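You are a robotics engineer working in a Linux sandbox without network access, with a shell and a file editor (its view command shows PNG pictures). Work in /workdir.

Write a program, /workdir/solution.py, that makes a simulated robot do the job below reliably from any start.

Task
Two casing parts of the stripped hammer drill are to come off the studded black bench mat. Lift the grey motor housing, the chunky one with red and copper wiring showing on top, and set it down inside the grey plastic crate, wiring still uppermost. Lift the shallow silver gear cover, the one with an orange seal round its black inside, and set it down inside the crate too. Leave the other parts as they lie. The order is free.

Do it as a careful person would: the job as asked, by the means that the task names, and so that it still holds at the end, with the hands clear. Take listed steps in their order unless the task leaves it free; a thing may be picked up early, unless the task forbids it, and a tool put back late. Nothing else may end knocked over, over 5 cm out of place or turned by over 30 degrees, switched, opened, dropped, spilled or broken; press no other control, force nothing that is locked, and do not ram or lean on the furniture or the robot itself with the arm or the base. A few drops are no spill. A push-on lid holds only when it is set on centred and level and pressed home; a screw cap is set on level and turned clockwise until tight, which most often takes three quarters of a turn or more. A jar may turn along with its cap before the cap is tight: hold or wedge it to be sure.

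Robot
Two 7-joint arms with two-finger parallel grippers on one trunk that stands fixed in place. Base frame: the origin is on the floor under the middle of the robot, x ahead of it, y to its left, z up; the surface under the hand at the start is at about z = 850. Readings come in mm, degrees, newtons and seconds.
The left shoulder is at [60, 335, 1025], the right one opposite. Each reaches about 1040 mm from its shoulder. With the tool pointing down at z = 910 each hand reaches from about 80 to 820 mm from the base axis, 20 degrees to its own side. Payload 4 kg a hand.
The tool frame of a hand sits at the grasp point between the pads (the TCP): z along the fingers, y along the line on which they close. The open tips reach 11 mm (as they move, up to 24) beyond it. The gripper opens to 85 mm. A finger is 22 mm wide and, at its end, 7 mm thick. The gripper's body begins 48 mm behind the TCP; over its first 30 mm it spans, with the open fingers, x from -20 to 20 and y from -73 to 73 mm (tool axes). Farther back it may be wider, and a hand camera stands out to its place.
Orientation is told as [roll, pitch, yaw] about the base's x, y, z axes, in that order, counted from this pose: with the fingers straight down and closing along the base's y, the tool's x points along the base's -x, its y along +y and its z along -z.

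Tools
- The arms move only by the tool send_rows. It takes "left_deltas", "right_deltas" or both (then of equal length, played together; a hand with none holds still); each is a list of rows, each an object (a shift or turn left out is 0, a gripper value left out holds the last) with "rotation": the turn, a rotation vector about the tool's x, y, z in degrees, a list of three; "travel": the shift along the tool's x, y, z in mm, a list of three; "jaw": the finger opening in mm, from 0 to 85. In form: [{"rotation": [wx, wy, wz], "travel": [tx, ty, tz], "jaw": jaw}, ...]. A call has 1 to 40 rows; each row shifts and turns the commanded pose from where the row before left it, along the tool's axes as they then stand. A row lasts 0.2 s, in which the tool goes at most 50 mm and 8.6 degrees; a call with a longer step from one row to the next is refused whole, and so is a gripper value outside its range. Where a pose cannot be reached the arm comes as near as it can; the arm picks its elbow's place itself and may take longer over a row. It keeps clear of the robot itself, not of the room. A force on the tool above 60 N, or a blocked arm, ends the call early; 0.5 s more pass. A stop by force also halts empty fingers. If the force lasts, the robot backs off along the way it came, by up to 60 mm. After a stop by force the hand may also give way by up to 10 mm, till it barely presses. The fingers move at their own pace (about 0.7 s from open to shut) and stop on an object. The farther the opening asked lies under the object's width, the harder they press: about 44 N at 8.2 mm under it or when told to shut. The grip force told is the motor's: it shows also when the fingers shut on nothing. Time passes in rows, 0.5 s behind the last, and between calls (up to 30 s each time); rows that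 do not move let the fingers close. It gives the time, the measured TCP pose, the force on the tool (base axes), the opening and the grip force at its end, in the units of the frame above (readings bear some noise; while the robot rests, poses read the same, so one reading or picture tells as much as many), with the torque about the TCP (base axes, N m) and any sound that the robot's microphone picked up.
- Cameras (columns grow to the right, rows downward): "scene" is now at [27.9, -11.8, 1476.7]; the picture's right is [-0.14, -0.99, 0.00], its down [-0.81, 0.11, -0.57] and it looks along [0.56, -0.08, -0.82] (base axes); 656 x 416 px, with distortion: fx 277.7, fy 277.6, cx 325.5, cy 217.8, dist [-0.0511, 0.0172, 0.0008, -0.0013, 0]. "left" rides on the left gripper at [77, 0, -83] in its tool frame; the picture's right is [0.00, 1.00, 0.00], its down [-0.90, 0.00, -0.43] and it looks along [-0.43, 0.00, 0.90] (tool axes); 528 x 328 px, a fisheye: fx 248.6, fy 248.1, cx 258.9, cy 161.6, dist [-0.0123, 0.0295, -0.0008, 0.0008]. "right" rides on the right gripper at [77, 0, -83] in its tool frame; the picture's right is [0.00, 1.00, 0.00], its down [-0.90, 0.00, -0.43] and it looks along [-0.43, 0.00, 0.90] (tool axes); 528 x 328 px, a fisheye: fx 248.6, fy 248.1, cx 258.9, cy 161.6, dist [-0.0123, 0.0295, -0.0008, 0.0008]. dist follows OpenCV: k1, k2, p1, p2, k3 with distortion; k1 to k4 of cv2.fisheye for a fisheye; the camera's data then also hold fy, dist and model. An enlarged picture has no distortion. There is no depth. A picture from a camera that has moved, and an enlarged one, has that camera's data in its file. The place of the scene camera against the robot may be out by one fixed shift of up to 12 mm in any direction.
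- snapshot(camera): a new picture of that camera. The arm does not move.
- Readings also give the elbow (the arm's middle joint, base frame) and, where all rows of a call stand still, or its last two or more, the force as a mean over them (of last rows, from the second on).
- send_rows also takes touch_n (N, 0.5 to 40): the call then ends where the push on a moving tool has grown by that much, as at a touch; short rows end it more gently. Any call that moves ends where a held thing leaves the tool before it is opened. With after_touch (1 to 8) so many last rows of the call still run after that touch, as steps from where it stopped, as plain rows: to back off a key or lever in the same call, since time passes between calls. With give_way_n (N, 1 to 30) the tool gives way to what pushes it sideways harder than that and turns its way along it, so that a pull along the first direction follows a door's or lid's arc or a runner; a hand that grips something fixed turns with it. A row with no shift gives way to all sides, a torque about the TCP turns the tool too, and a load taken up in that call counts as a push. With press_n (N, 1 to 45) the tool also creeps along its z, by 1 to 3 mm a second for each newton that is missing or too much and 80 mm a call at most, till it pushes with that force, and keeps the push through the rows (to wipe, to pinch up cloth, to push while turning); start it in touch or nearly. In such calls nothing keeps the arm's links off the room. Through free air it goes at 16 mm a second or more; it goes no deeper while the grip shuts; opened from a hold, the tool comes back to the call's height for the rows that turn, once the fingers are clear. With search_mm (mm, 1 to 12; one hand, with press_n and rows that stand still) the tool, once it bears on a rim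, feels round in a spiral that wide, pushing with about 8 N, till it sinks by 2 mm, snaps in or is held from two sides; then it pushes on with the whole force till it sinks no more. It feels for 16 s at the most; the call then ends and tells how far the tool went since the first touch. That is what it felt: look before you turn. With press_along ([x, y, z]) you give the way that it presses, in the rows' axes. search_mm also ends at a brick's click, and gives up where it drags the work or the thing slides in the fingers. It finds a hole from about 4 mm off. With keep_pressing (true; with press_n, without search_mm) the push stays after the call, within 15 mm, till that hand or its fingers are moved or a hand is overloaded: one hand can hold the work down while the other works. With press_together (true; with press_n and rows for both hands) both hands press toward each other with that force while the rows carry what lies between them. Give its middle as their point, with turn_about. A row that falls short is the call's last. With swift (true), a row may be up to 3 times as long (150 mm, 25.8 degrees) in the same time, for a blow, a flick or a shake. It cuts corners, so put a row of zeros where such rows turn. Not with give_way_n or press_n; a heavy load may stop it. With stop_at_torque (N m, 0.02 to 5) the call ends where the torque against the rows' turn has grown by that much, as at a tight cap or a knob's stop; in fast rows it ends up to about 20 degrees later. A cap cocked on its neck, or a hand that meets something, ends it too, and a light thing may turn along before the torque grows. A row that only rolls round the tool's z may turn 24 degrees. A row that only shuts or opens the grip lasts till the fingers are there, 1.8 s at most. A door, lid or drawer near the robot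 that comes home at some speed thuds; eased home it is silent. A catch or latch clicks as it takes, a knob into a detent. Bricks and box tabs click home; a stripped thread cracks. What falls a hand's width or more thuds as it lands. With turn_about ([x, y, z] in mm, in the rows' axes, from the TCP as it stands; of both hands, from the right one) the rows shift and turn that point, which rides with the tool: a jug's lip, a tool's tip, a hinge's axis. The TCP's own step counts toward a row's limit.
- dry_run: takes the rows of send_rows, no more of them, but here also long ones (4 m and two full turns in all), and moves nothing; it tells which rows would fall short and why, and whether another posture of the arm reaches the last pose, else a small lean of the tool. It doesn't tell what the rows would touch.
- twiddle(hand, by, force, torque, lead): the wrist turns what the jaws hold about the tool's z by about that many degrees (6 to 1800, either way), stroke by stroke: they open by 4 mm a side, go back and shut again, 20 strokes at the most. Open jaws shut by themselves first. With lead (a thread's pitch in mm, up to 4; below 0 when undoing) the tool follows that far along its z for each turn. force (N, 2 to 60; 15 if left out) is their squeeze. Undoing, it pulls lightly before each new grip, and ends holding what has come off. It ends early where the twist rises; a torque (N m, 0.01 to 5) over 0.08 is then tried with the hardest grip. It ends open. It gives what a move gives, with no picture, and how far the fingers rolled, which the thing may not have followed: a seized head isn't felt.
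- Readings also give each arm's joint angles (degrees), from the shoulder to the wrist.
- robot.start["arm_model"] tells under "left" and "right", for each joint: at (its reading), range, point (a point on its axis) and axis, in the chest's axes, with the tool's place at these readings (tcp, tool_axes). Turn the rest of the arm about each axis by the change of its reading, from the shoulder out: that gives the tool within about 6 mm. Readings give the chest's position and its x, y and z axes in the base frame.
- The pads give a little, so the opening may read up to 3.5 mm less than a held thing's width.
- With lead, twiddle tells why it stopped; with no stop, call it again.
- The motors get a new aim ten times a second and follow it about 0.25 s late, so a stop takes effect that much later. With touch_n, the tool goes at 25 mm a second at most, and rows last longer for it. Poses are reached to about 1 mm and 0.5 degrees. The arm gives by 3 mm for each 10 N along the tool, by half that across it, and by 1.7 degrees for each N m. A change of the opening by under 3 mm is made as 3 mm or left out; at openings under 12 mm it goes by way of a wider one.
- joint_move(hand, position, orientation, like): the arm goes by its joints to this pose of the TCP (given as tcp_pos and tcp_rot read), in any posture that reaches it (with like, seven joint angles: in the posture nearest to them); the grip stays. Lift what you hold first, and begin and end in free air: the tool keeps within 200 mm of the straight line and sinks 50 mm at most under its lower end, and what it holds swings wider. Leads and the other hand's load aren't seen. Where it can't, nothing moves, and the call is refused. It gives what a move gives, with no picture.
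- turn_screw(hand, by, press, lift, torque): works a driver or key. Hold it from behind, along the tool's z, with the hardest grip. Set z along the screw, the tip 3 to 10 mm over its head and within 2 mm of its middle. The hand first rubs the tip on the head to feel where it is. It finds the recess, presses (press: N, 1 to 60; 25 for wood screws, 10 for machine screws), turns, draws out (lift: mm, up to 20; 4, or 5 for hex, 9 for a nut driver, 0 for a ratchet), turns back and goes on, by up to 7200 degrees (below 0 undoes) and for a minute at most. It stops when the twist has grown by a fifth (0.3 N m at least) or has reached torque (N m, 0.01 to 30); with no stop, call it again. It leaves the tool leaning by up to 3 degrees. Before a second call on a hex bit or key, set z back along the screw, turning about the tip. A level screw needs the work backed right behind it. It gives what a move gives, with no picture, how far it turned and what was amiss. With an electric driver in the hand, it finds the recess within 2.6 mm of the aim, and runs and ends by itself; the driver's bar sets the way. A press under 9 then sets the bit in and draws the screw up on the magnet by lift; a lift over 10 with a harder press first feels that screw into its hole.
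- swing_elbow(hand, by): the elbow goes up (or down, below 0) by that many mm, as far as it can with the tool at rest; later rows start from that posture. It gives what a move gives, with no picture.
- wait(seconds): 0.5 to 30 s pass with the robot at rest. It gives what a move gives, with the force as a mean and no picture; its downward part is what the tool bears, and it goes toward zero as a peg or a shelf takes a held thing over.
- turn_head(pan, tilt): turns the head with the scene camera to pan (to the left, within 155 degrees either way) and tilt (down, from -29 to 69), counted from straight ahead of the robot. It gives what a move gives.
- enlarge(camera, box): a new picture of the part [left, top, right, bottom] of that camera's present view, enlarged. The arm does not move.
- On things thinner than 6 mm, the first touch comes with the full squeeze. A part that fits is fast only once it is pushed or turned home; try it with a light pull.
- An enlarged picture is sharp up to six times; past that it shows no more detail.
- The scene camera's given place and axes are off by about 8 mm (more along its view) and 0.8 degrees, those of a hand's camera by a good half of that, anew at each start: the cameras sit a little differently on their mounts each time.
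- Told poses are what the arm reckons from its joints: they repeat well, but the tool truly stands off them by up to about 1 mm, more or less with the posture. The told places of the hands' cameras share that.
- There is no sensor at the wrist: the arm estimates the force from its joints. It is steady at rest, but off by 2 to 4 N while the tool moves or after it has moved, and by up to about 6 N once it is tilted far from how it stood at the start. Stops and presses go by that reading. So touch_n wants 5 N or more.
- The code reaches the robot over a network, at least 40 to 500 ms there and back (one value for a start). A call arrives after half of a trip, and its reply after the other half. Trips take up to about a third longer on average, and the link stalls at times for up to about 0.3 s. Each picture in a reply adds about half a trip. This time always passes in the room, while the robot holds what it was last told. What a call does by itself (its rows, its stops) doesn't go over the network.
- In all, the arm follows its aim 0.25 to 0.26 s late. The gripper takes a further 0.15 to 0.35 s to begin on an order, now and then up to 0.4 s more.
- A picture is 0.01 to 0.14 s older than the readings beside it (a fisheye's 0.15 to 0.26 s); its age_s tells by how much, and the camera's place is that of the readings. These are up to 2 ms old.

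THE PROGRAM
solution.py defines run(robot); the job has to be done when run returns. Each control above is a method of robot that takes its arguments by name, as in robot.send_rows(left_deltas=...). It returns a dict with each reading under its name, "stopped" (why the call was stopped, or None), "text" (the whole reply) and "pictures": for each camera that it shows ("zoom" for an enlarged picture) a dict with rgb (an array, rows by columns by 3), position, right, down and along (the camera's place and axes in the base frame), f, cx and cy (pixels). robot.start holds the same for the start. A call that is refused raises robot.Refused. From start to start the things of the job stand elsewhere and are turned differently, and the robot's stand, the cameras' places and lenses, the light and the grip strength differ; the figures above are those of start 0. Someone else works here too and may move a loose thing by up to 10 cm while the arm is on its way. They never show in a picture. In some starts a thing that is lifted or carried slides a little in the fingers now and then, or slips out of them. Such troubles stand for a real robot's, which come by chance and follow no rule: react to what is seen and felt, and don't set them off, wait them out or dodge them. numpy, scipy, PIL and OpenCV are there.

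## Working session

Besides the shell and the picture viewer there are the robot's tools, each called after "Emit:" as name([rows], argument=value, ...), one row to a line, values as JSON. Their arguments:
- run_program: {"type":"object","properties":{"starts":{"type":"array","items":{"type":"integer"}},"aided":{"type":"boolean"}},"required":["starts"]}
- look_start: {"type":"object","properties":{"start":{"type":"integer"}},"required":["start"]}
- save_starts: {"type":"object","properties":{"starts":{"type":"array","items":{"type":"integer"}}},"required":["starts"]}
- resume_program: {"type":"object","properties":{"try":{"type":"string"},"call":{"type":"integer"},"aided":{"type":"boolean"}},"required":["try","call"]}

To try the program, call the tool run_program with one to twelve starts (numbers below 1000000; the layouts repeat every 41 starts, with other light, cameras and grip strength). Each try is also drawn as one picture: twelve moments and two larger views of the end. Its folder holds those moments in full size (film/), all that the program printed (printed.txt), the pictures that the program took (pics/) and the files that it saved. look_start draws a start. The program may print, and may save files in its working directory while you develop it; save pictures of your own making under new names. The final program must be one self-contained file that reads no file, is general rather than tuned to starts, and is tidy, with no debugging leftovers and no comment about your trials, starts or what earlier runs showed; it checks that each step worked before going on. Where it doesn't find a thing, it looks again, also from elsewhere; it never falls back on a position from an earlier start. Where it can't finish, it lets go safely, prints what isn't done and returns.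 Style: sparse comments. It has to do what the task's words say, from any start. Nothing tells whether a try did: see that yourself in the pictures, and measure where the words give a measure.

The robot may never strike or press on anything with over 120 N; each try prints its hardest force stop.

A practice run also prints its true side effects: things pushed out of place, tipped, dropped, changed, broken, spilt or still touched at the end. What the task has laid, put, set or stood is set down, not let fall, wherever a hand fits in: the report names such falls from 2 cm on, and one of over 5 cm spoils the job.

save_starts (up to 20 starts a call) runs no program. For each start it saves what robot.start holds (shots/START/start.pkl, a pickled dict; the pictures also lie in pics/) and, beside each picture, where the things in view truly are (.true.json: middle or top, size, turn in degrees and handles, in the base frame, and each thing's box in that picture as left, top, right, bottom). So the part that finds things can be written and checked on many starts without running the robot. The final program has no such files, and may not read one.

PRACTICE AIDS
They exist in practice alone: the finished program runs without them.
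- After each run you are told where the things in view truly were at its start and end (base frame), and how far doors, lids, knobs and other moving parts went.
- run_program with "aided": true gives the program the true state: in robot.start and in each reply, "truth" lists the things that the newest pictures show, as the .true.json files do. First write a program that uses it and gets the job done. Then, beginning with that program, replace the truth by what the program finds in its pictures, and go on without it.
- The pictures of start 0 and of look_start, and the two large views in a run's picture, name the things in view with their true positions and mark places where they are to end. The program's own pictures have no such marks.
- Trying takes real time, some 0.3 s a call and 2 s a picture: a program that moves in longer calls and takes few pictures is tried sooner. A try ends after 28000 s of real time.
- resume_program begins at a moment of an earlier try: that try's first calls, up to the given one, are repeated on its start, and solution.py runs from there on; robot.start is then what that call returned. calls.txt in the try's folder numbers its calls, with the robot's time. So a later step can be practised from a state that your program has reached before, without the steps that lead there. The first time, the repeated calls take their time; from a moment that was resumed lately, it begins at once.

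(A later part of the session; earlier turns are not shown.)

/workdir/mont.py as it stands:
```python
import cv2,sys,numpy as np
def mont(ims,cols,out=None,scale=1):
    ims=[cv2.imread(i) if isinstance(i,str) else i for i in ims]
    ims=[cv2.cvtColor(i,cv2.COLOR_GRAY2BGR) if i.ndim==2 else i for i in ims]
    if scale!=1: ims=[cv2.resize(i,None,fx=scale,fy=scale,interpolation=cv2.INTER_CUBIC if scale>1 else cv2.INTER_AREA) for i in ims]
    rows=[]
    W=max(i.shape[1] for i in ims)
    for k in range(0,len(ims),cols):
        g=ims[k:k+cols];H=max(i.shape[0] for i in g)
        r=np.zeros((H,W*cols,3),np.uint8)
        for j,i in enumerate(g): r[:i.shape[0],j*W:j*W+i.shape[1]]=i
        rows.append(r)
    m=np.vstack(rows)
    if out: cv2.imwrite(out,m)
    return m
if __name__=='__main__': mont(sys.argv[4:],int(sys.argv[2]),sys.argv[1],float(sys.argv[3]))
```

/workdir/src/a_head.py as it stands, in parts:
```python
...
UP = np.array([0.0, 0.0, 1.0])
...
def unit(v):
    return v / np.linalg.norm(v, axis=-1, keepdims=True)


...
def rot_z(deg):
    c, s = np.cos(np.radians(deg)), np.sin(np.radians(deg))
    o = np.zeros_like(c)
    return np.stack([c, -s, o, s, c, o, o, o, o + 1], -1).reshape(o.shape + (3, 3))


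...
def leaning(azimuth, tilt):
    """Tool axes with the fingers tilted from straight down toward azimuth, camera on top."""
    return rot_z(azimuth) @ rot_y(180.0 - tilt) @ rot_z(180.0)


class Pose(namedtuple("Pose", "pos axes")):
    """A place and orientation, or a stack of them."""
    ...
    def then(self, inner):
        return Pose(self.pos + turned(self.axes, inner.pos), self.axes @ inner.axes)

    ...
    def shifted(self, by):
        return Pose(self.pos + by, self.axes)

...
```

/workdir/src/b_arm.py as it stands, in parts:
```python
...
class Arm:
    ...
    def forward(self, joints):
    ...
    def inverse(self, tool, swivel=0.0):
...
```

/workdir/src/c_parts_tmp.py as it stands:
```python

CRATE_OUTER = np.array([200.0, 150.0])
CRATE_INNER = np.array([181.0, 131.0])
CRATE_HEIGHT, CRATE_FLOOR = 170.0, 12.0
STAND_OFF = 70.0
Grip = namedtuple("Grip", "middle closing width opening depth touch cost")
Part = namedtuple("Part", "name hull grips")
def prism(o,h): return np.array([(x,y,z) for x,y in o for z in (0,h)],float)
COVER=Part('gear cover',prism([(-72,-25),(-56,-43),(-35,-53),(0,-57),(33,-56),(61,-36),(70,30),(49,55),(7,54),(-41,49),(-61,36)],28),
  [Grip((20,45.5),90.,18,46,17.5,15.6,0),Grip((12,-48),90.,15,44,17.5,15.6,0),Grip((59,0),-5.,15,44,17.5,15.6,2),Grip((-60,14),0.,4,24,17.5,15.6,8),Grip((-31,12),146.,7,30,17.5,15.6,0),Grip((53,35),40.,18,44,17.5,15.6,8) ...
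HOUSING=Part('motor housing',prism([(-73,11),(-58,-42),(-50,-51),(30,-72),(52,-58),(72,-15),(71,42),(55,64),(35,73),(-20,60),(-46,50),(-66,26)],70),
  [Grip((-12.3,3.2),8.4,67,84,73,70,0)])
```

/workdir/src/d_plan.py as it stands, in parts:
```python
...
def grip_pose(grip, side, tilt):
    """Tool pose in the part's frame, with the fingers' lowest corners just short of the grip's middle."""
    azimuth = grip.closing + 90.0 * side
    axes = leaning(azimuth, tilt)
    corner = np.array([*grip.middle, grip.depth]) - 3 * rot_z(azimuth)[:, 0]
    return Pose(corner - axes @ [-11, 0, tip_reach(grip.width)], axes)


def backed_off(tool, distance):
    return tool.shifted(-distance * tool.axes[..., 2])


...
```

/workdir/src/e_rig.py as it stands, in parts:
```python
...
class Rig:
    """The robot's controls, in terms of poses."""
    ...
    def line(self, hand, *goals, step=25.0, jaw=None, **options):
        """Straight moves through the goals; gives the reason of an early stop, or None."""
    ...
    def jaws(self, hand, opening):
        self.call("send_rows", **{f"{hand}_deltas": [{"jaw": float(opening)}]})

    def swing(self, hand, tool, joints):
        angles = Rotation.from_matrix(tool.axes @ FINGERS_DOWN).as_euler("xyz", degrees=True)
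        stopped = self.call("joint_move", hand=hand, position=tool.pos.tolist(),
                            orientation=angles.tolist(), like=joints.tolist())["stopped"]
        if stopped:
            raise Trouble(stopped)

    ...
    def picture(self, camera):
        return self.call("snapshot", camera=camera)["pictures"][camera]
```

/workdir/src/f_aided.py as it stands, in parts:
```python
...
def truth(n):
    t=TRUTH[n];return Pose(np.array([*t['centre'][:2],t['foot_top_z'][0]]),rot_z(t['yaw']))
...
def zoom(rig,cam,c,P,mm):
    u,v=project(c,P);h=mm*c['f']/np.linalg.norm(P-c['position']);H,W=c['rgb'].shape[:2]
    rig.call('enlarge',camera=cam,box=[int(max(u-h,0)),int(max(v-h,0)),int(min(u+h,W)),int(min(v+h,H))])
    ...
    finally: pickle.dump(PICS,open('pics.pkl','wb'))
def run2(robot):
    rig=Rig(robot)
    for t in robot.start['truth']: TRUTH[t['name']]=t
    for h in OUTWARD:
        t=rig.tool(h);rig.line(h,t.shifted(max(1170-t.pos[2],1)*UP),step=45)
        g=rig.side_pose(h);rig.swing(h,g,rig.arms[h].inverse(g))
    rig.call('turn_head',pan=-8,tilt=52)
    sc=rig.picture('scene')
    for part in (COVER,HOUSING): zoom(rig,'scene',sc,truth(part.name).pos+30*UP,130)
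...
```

View /workdir/v/a.png

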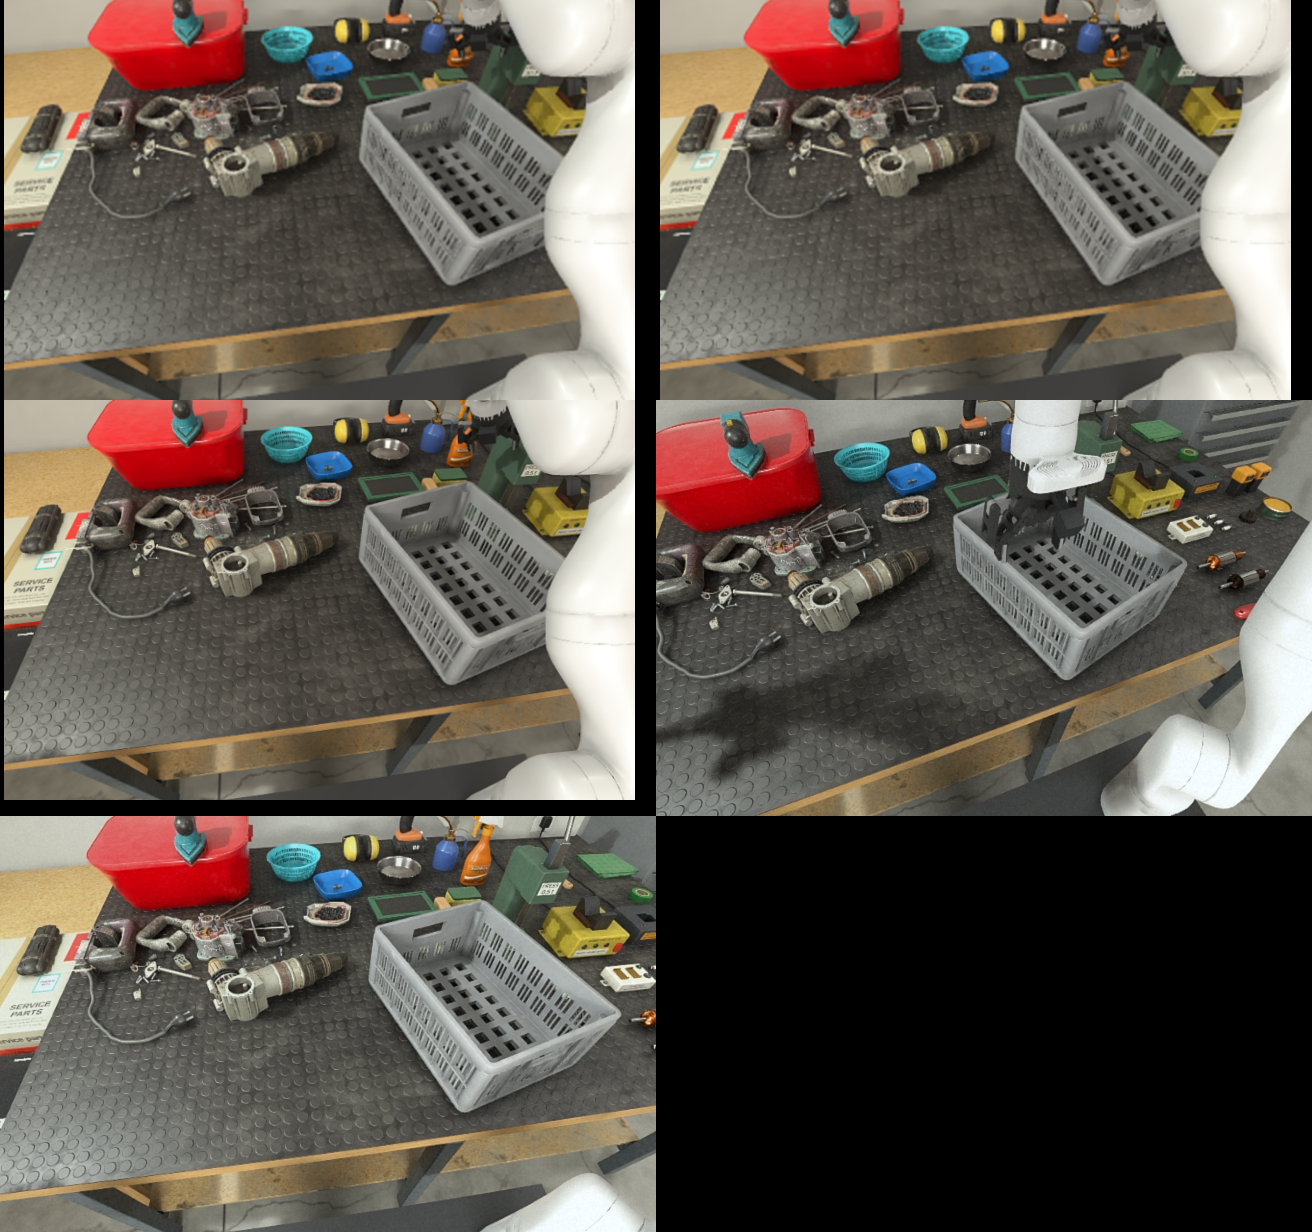

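```bash
cd /workdir/src; python3 - <<'E'
s=open('f_aided.py').read()
open('f_dbg.py','w').write(s[:s.index('def run2')])
E
cat > f_exp.py <<'E'
def tq(arm,q,F):
    e,w,t=arm.forward(q);u=unit(e-arm.shoulder);f=unit(w-e)
    m=9.81*(2.091*u+.94*f+.316*t.axes[:,2])+F*(t.pos-arm.shoulder)/1000
    return round(float(m@rot_z(q[0]*arm.signs[0])[:,0]),1)
def run2(robot):
    rig=Rig(robot)
    for t in robot.start['truth']: TRUTH[t['name']]=t
    h='left';arm=rig.arms[h];p=truth('motor housing');g=HOUSING.grips[0]
    Q=lambda: np.array(rig.now[h+'_joint angles'])
    tool=p.then(grip_pose(g,1,50.));tool=tool.shifted(3*unit(tool.axes[:,2]*[1,1,0]))
    v=backed_off(tool,70).shifted(60*UP)
    rig.swing(h,v,arm.inverse(v,-60.));rig.picture(h)
    v=backed_off(tool,70);rig.swing(h,v,arm.inverse(v,-60.));c=rig.picture(h);zoom(rig,h,c,p.pos+50*UP,110)
    rig.line(h,backed_off(tool,6),step=10);rig.line(h,tool,step=2,touch_n=6)
    rig.jaws(h,0);rig.picture(h);print('tq',tq(arm,Q(),10.5))
    rig.line(h,tool.shifted(30*UP),step=8);rig.picture(h)
    rig.line(h,backed_off(tool,60).shifted(120*UP));rig.picture(h);print('tq',tq(arm,Q(),10.5))
    for tilt,sw in ((45.,-60.),(45.,0.)):
        for want in (33,34,35,36):
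            for r in np.arange(600,980,2.):
                t=Pose(arm.shoulder+rot_z(-30.)@[r,0,70],leaning(-10.,tilt))
                if tq(arm,arm.inverse(t,sw),10.5)>=want: break
            try: rig.swing(h,t,arm.inverse(t,sw))
            except Trouble as e: print(e)
            st=rig.line(h,t.shifted(20*UP),step=7);print('WANT',want,r,'tq',tq(arm,Q(),10.5),'err',(rig.tool(h).pos-t.pos-20*UP).round(1),st)
            if st: break
        t=Pose(arm.shoulder+rot_z(-30.)@[700,0,70],leaning(-10.,tilt));rig.line(h,t);rig.picture(h)
E
cat a_head.py c_parts_tmp.py b_arm.py d_plan.py e_rig.py f_dbg.py f_exp.py > ../solution.py
```

```text
(no output)
```

Emit:
run_program(starts=[13], aided=true)

```text
start 13: the program ran to its end; ended at 47 s after 29 calls; force stops 0; side effects: motor housing tipped; chip tipped; chip was pushed out of place; motor cover was pushed out of place; flange screw was pushed out of place; motor housing was dropped, not set down; picture: runs/008_start13/film.png
truly, at the start (base frame, mm): motor housing middle [872.0, 136.0, 894.0], turned -90.0 degrees; parts crate top [366.0, -290.0, 862.0], turned 88.0 degrees; gear cover middle [921.0, -174.0, 865.0], turned 86.0 degrees; finished-work crate middle [366.0, -290.0, 935.0], turned 88.0 degrees; small digital scale tare button middle [439.0, 585.0, 759.0], slid to -0.0 (shut 0.0, open 2.0); hammer cord middle [630.0, 376.0, 862.0]; hammer gear case middle [670.0, -44.0, 894.0], turned -67.0 degrees; crank gear in the case middle [614.0, 56.0, 917.0], turned to -0.0 degrees (shut 0.0, open 360.0); small digital scale middle [525.0, 640.0, 749.0], turned -90.0 degrees
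truly, at the end (base frame, mm): motor housing middle [853.0, -16.0, 907.0], turned -70.0 degrees; parts crate top [366.0, -290.0, 862.0], turned 88.0 degrees; gear cover middle [921.0, -174.0, 865.0], turned 86.0 degrees; finished-work crate middle [366.0, -290.0, 935.0], turned 88.0 degrees; crank gear in the case middle [614.0, 56.0, 917.0], turned to -0.0 degrees (shut 0.0, open 360.0); hammer gear case middle [670.0, -44.0, 894.0], turned -67.0 degrees; hammer armature middle [696.0, 109.0, 893.0], turned to -0.1 degrees (shut 0.0, open 360.0); flange screw middle [742.0, -52.0, 856.0], turned 115.0 degrees; flange screw middle [808.0, 4.0, 856.0], turned 60.0 degrees; concrete chip middle [782.0, 60.0, 851.0], turned -90.0 degrees; wire snap ring middle [769.0, -136.0, 851.0], turned -90.0 degrees; hammer plug middle [587.0, 215.0, 866.0], turned -60.0 degrees; 160 mm driver bit middle [938.0, 2.0, 853.0], turned 87.0 degrees; long hex bolt middle [768.0, 233.0, 856.0], turned -116.0 degrees; ribbed clamp block middle [809.0, 227.0, 858.0], turned -90.0 degrees; motor cover middle [938.0, -5.0, 872.0], turned -91.0 degrees
truly, parts that move: small digital scale tare button slides from 0 (shut) to 2 (open) mm: -0 at the start, -0 to -0 on the way, -0 at the end; crank gear in the case turns from 0 (shut) to 360 (open) degrees: -0 at the start, -0 to -0 on the way, -0 at the end; hammer armature turns from 0 (shut) to 360 (open) degrees: -0 at the start, -0.1 to -0 on the way, -0.1 at the end; sander switch slides from 0 (shut) to 7 (open) mm: 0 at the start, 0 to 0 on the way, 0 at the end
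0.7 q [55, 58, 67, 41, -46, 58, -8]  
27.5 send_rows left [780.9, -86.2, 1078.9] [-2.5, 43.0, 168.2] F [-1.3, -3.6, -13.9] [0.53, -0.57, 0.43] w 67.3 20.9 q [54, 58, 66, 38, -44, 60, -9] stopped in row 6 (left hand): the arm was blocked; the commanded pose is now the measured one 
WANT 34 830.0 tq 34.2 err [  2.2  -1.2 -36. ] stopped in row 6 (left hand): the arm was blocked; the commanded pose is now the measured one
29.9 send_rows left [665.1, -21.5, 1100.0] [0.1, 45.5, 170.0] F [-2.0, -3.9, -1.0] [0.45, -0.43, 0.45] w 0.0 17.1 q [76, 40, 71, 79, -41, 41, 4] stopped in row 6 (left hand): the held thing left the tool; the commanded pose is now the measured one 
29.9 snapshot left [('motor', [853.0, -16.0, 907.0], -70.0, 121), ('gear ', [921.0, -174.0, 865.0], 86.0, 0), ('finis', [366.0, -290.0, 935.0], 88.0, 0)]
34.5 joint_move left [748.1, -67.6, 1097.4] [0.2, 45.2, 170.1] F [-0.7, -3.1, -2.4] [0.3, -0.51, 0.26] w 0.0 17.0 q [37, 42, 0, 53, 26, 47, -38]  
36.5 send_rows left [747.5, -66.1, 1111.9] [0.1, 45.0, 170.0] F [-0.2, -3.4, -1.7] [0.18, -0.39, 0.34] w 0.0 17.1 q [37, 41, 0, 50, 26, 49, -37]  
WANT 33 794.0 tq 33.0 err [-0.   0.9 -3. ] None
37.6 joint_move left [761.8, -74.7, 1095.1] [0.1, 45.0, 170.0] F [-1.1, -4.1, -2.3] [0.38, -0.52, 0.41] w 0.0 16.9 q [37, 44, 0, 48, 25, 49, -37]  
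38.9 send_rows left [761.0, -74.9, 1114.7] [0.1, 45.0, 170.0] F [-0.7, -4.5, -1.9] [0.46, -0.5, 0.41] w 0.0 17.2 q [37, 44, -1, 44, 25, 52, -35]  
WANT 34 810.0 tq 34.0 err [-0.4  0.1 -0.2] None
40.0 joint_move left [777.3, -84.1, 1095.6] [0.1, 45.0, 170.0] F [0.5, -3.0, -1.3] [0.36, -0.27, 0.29] w 0.0 17.2 q [36, 48, -1, 41, 24, 52, -35]  
41.3 send_rows left [776.3, -84.2, 1113.8] [0.1, 45.0, 170.0] F [-0.5, -4.0, -2.0] [0.47, -0.44, 0.33] w 0.0 16.6 q [36, 48, -1, 37, 24, 55, -33]  
WANT 35 828.0 tq 35.1 err [-0.7 -0.2 -1.1] None
42.5 joint_move left [790.8, -91.4, 1094.4] [0.1, 45.0, 170.0] F [-1.2, -4.1, -2.2] [0.32, -0.54, 0.41] w 0.0 17.1 q [36, 51, -1, 34, 24, 55, -33]  
44.5 send_rows left [790.9, -92.7, 1116.2] [0.1, 45.0, 170.0] F [-1.3, -5.0, -2.0] [0.52, -0.51, 0.46] w 0.0 17.5 q [36, 52, -2, 28, 23, 60, -31]  
WANT 36 844.0 tq 36.1 err [ 0.1 -0.7  1.3] None
46.5 send_rows left [665.4, -19.9, 1094.7] [0.1, 45.2, 169.9] F [-0.7, -4.2, -2.0] [0.43, -0.44, 0.39] w 0.0 16.9 q [41, 28, 4, 78, 30, 37, -46]  
46.5 snapshot left [('motor', [853.0, -16.0, 907.0], -70.0, 121), ('gear ', [921.0, -174.0, 865.0], 86.0, 0), ('finis', [366.0, -290.0, 935.0], 88.0, 0)]
```

```bash
cd /workdir; head -16 runs/008*/printed.txt | cut -c1-200; grep WANT runs/008*/printed.txt
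```

```text
8.3 joint_move left [816.3, 140.0, 1047.1] [0.2, 49.8, -171.2] F [-1.2, -3.9, -2.1] [0.46, -0.58, 0.37] w 85.3 0.1 q [54, 54, 72, 70, -52, 38, 2]  
8.3 snapshot left [('motor', [872.0, 136.0, 894.0], -90.0, 0), ('gear ', [921.0, -174.0, 865.0], 86.0, 0), ('finis', [366.0, -290.0, 935.0], 88.0, 0)]
9.9 joint_move left [816.2, 139.6, 986.6] [0.2, 49.8, -171.7] F [-1.1, -3.6, -2.7] [0.54, -0.57, 0.39] w 85.3 0.0 q [54, 58, 69, 76, -60, 31, 8]  
9.9 snapshot left [('motor', [872.0, 136.0, 894.0], -90.0, 0), ('gear ', [921.0, -174.0, 865.0], 86.0, 0), ('finis', [366.0, -290.0, 935.0], 88.0, 0)]
9.9 enlarge zoom [('motor', [872.0, 136.0, 894.0], -90.0, 0), ('gear ', [921.0, -174.0, 865.0], 86.0, 0), ('finis', [366.0, -290.0, 935.0], 88.0, 0)]
12.7 send_rows left [865.2, 147.1, 946.6] [-0.1, 50.2, -171.3] F [-1.3, -4.2, -2.3] [0.4, -0.56, 0.32] w 85.3 0.1 q [47, 65, 67, 67, -61, 31, 5]  
14.0 send_rows left [869.6, 147.9, 942.6] [-0.1, 50.1, -171.8] F [-1.3, -4.4, -2.1] [0.38, -0.53, 0.37] w 85.3 0.0 q [47, 65, 66, 66, -61, 31, 6]  
15.8 send_rows left [869.3, 145.1, 943.3] [0.1, 50.2, -171.7] F [-1.2, -6.5, -0.2] [0.39, -0.52, 0.28] w 67.3 20.6 q [47, 65, 66, 66, -61, 31, 5]  
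15.8 snapshot left [('motor', [872.0, 135.0, 894.0], -90.0, 0), ('gear ', [921.0, -174.0, 865.0], 86.0, 0), ('finis', [366.0, -290.0, 935.0], 88.0, 0)]
tq 32.0
18.4 send_rows left [868.5, 149.1, 972.6] [-0.3, 49.4, -171.9] F [-1.9, -4.0, -11.9] [0.48, -0.29, 0.35] w 67.3 20.8 q [47, 64, 70, 64, -61, 36, 4]  
18.4 snapshot left [('motor', [880.0, 142.0, 922.0], -89.0, 14), ('gear ', [921.0, -174.0, 865.0], 86.0, 0), ('finis', [366.0, -290.0, 935.0], 88.0, 0)]
20.6 send_rows left [823.8, 139.5, 1099.8] [0.3, 50.2, -171.4] F [-0.7, -4.3, -14.8] [0.52, -0.61, 0.41] w 67.3 20.3 q [52, 54, 78, 63, -54, 47, 0]  
20.6 snapshot left [('motor', [834.0, 133.0, 1050.0], -89.0, 13), ('gear ', [921.0, -174.0, 865.0], 86.0, 0), ('finis', [366.0, -290.0, 935.0], 88.0, 0)]
tq 28.6
22.7 joint_move left [768.0, -80.7, 1094.9] [-0.3, 45.2, 169.8] F [-1.5, -3.6, -12.9] [0.6, -0.57, 0.42] w 67.3 20.3 q [58, 56, 71, 46, -49, 56, -5]  
WANT 33 818.0 tq 32.7 err [ 1.7  1.7 -0.1] None
WANT 34 830.0 tq 34.2 err [  2.2  -1.2 -36. ] stopped in row 6 (left hand): the arm was blocked; the commanded pose is now the measured one
WANT 33 794.0 tq 33.0 err [-0.   0.9 -3. ] None
WANT 34 810.0 tq 34.0 err [-0.4  0.1 -0.2] None
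WANT 35 828.0 tq 35.1 err [-0.7 -0.2 -1.1] None
WANT 36 844.0 tq 36.1 err [ 0.1 -0.7  1.3] None
```

```bash
cd /workdir; p=runs/008_start13; ls $p/pics/*.png $p/film; cat $p/calls.txt | head -20 | tr '\n' ';'; python3 mont.py v/a.png 2 1.5 $(ls $p/pics/*left.png | sed -n '4,6p') $p/pics/*zoom.png
```

```text
runs/008_start13/pics/000_left.png
runs/008_start13/pics/000_right.png
runs/008_start13/pics/000_scene.png
runs/008_start13/pics/003_left.png
runs/008_start13/pics/005_left.png
runs/008_start13/pics/006_zoom.png
runs/008_start13/pics/011_left.png
runs/008_start13/pics/013_left.png
runs/008_start13/pics/016_left.png
runs/008_start13/pics/023_left.png
runs/008_start13/pics/036_left.png

runs/008_start13/film:
00_0s.png
01_8s.png
02_8s.png
03_14s.png
04_21s.png
05_27s.png
06_27s.png
07_34s.png
08_40s.png
09_46s.png
10_46s.png
11_47s.png
1 8.3 s joint_move;2 8.5 s snapshot;3 9.9 s joint_move;4 10.1 s snapshot;5 10.4 s enlarge;6 12.7 s send_rows;7 14.0 s send_rows;8 15.8 s send_rows;9 16.0 s snapshot;10 18.4 s send_rows;11 18.6 s snapshot;12 20.6 s send_rows;13 20.7 s snapshot;14 22.7 s joint_move;15 24.0 s send_rows;16 25.1 s joint_move;17 27.5 s send_rows;18 29.9 s send_rows;19 30.1 s snapshot;20 34.5 s joint_move;
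```

View /workdir/v/a.png

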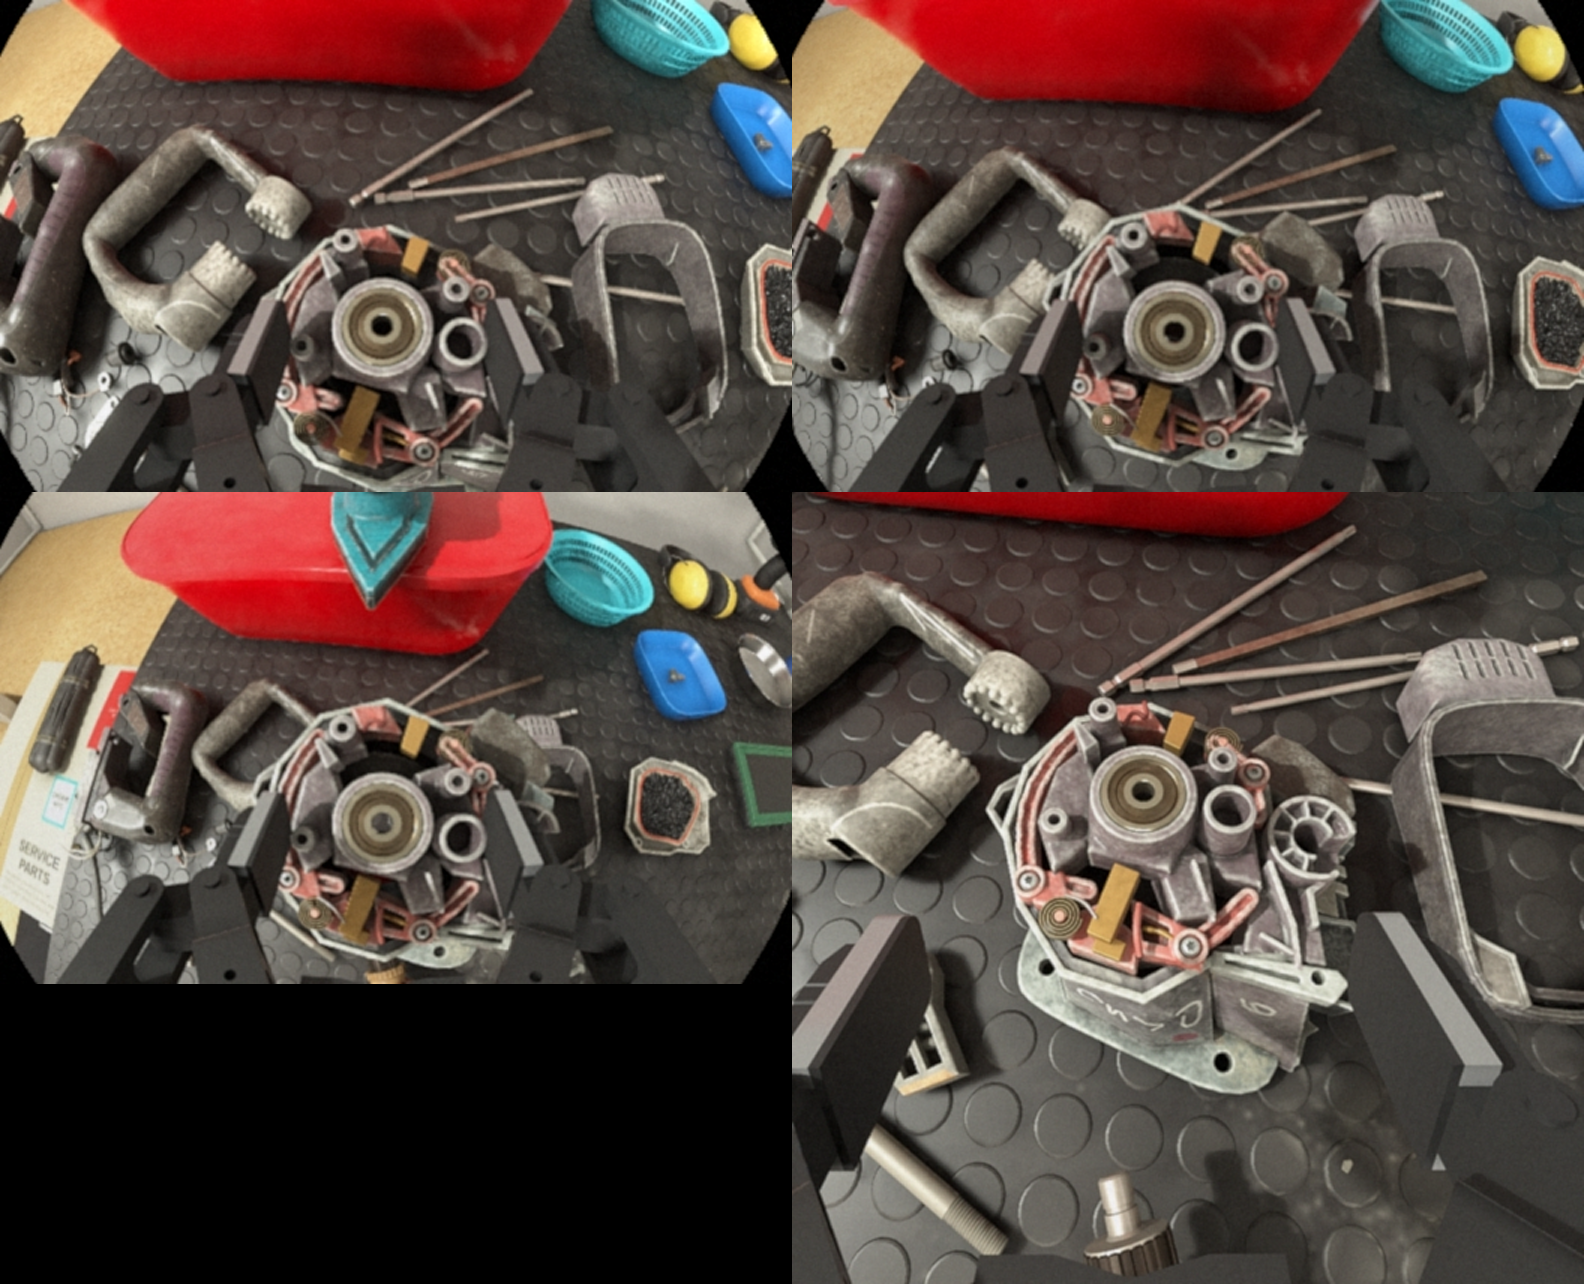

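```bash
cd /workdir; wc -l src/*.py; cat src/a_head.py src/c_parts_tmp.py src/b_arm.py
```

```text
   86 src/a_head.py
   94 src/b_arm.py
   12 src/c_parts_tmp.py
  167 src/d_plan.py
   70 src/e_rig.py
   82 src/f_aided.py
   23 src/f_dbg.py
   27 src/f_exp.py
  561 total
"""Move the gear cover and the motor housing from the bench mat into the crate."""
from collections import namedtuple

import cv2
import numpy as np
from scipy.spatial.transform import Rotation

MAT_Z = 850.0
UP = np.array([0.0, 0.0, 1.0])
FINGERS_DOWN = np.diag([-1.0, 1.0, -1.0])
OUTWARD = {"left": 1, "right": -1}


class Trouble(Exception):
    """A step did not work out."""


# ---------------------------------------------------------------- geometry

def unit(v):
    return v / np.linalg.norm(v, axis=-1, keepdims=True)


def wrap(deg):
    return (deg + 180) % 360 - 180


def bearing(v):
    return np.degrees(np.arctan2(v[..., 1], v[..., 0]))


def rot_z(deg):
    c, s = np.cos(np.radians(deg)), np.sin(np.radians(deg))
    o = np.zeros_like(c)
    return np.stack([c, -s, o, s, c, o, o, o, o + 1], -1).reshape(o.shape + (3, 3))


def rot_y(deg):
    c, s = np.cos(np.radians(deg)), np.sin(np.radians(deg))
    o = np.zeros_like(c)
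    return np.stack([c, o, s, o, o + 1, o, -s, o, c], -1).reshape(o.shape + (3, 3))


def rot_vec(deg):
    return Rotation.from_rotvec(deg, degrees=True).as_matrix()


def turned(axes, v):
    return (axes @ np.asarray(v, float)[..., None])[..., 0]


def leaning(azimuth, tilt):
    """Tool axes with the fingers tilted from straight down toward azimuth, camera on top."""
    return rot_z(azimuth) @ rot_y(180.0 - tilt) @ rot_z(180.0)


class Pose(namedtuple("Pose", "pos axes")):
    """A place and orientation, or a stack of them."""

    def carry(self, points):
        return points @ self.axes.swapaxes(-1, -2) + self.pos[..., None, :]

    def local(self, points):
        return (points - self.pos) @ self.axes

    def then(self, inner):
        return Pose(self.pos + turned(self.axes, inner.pos), self.axes @ inner.axes)

    def inverse(self):
        back = self.axes.swapaxes(-1, -2)
        return Pose(-turned(back, self.pos), back)

    def shifted(self, by):
        return Pose(self.pos + by, self.axes)

    def pick(self, index):
        return Pose(self.pos[index], self.axes[index])

    @property
    def yaw(self):
        return bearing(self.axes[..., 0])

    @property
    def tilt(self):
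        return np.degrees(np.arccos(np.clip(self.axes[..., 2, 2], -1, 1)))


CRATE_OUTER = np.array([200.0, 150.0])
CRATE_INNER = np.array([181.0, 131.0])
CRATE_HEIGHT, CRATE_FLOOR = 170.0, 12.0
STAND_OFF = 70.0
Grip = namedtuple("Grip", "middle closing width opening depth touch cost")
Part = namedtuple("Part", "name hull grips")
def prism(o,h): return np.array([(x,y,z) for x,y in o for z in (0,h)],float)
COVER=Part('gear cover',prism([(-72,-25),(-56,-43),(-35,-53),(0,-57),(33,-56),(61,-36),(70,30),(49,55),(7,54),(-41,49),(-61,36)],28),
  [Grip((20,45.5),90.,18,46,17.5,15.6,0),Grip((12,-48),90.,15,44,17.5,15.6,0),Grip((59,0),-5.,15,44,17.5,15.6,2),Grip((-60,14),0.,4,24,17.5,15.6,8),Grip((-31,12),146.,7,30,17.5,15.6,0),Grip((53,35),40.,18,44,17.5,15.6,8)])
HOUSING=Part('motor housing',prism([(-73,11),(-58,-42),(-50,-51),(30,-72),(52,-58),(72,-15),(71,42),(55,64),(35,73),(-20,60),(-46,50),(-66,26)],70),
  [Grip((-12.3,3.2),8.4,67,84,73,70,0)])

# ---------------------------------------------------------------- arm model

def tip_reach(opening):
    """How far the fingertips stand beyond the TCP; they swing forward as they close."""
    return 11 + 0.92 * (np.sqrt(57.15 ** 2 - (opening / 2 - 4.9) ** 2) - 43.04)


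def hand_spheres(opening):
    """Spheres (x, y, z, radius) in the tool frame that cover hand, camera and wrist."""
    half, tip = opening / 2, tip_reach(opening)
    sided = [(0, half + 4, tip - 8, 12), (0, half + 10, tip - 30, 15),
             (0, half / 2 + 31, -45, 20), (0, half / 2 + 31, -68, 20),
             (0, 20, -70, 24), (55, 28, -158, 24)]
    middle = [(0, 0, z, 48) for z in range(-115, -320, -38)]
    middle += [(80, 0, -96, 25), (50, 0, -115, 22)]
    return np.array(sided + [(x, -y, z, r) for x, y, z, r in sided] + middle, float)


class Arm:
    """Shoulder-elbow-wrist model of one arm; swivel is the elbow's angle from straight up."""

    def __init__(self, start, hand):
        self.name = hand
        model = start["arm_model"][hand]
        points = np.array(model["point"])
        self.shoulder = np.append(points[0, :2], points[1, 2]) + start["chest position"]
        self.upper = np.linalg.norm(points[3] - points[1])
        self.fore = np.linalg.norm(points[5] - points[3])
        self.hand = np.linalg.norm(model["tcp"] - points[5])
        k = round(model["axis"][0][2])
        self.signs = np.array([k, 1, -k, 1, -k, 1, -k])
        self.limits = np.array(model["range"])
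        self.mount = np.eye(3)
        self.mount = self.forward(np.array(model["at"]))[2].axes.T @ np.array(model["tool_axes"]).T

    def forward(self, joints):
        q = np.moveaxis(joints * self.signs, -1, 0)
        upper = rot_z(q[0]) @ rot_y(q[1])
        fore = upper @ rot_z(q[2]) @ rot_y(q[3])
        hand = fore @ rot_z(q[4]) @ rot_y(q[5]) @ rot_z(q[6])
        elbow = self.shoulder + self.upper * upper[..., 2]
        wrist = elbow + self.fore * fore[..., 2]
        return elbow, wrist, Pose(wrist + self.hand * hand[..., 2], hand @ self.mount)

    def spare_reach(self, tool):
        wrist = tool.pos - self.hand * tool.axes[..., 2]
        return self.upper + self.fore - np.linalg.norm(wrist - self.shoulder, axis=-1)

    def inverse(self, tool, swivel=0.0):
        def polar(frame, v):
            v = turned(frame.swapaxes(-1, -2), v)
            return bearing(v), np.degrees(np.arccos(np.clip(v[..., 2], -1, 1)))

        span = tool.pos - self.hand * tool.axes[..., 2] - self.shoulder
        length = np.linalg.norm(span, axis=-1, keepdims=True)
        along = (self.upper ** 2 - self.fore ** 2 + length ** 2) / (2 * length)
        out = np.sqrt(np.maximum(self.upper ** 2 - along ** 2, 1))
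        side = unit(np.cross(UP, span))
        angle = np.radians(swivel)[..., None]
        upper = unit(along * unit(span) + out * (np.cos(angle) * np.cross(unit(span), side)
                                                 + np.sin(angle) * side))
        q1, q2 = polar(np.eye(3), upper)
        backward = abs(wrap(q1 - bearing(span))) > 100
        q1, q2 = wrap(q1 + 180 * backward), np.where(backward, -q2, q2)
        frame = rot_z(q1) @ rot_y(q2)
        q3, q4 = polar(frame, unit(span - self.upper * upper))
        frame = frame @ rot_z(q3) @ rot_y(q4)
        q5, q6 = polar(frame, tool.axes[..., 2])
        q7, _ = polar(frame @ rot_z(q5) @ rot_y(q6), (tool.axes @ self.mount.T)[..., 0])
        return np.stack([q1, q2, q3, q4, q5, q6, q7], -1) * self.signs

    def ease(self, tool, joints, crate):
        """Margin of a posture to reach, joint limits, a straight wrist and the room (about mm)."""
        elbow, wrist, _ = self.forward(joints)
        to_limit = np.minimum(joints - self.limits[:, 0], self.limits[:, 1] - joints).min(-1)
        upper = np.stack([self.shoulder + t * (elbow - self.shoulder) for t in np.linspace(0.16, 1, 15)], -2)
        fore = np.stack([elbow + t * (wrist - elbow) for t in np.linspace(0.1, 1, 8)], -2)
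        links = np.concatenate([upper, fore], -2)
        room = links[..., 2] - (MAT_Z + 100)
        if crate is not None:
            room = np.minimum(room, wall_distance(crate, links))
        head = np.linalg.norm(links[..., :2], axis=-1).min(-1) - 190
        return np.minimum.reduce([2 * self.spare_reach(tool), 2 * (to_limit - 3),
                                  2 * (joints[..., 5] - 12), room.min(-1) - 48, head])

    def best_posture(self, tools, crate):
        """Swivel and margin that best suit a short run of tool poses (or stacks of them)."""
        swivels = np.array([0.0, -12, 12, -25, 25, -40, 40])
        margins = np.array([np.min([self.ease(t, self.inverse(t, s), crate) for t in tools], 0)
                            for s in swivels])
        best = (np.minimum(margins, 40).T - 0.2 * abs(swivels)).T.argmax(0)
        return swivels[best], np.take_along_axis(margins, best[None], 0)[0]
```

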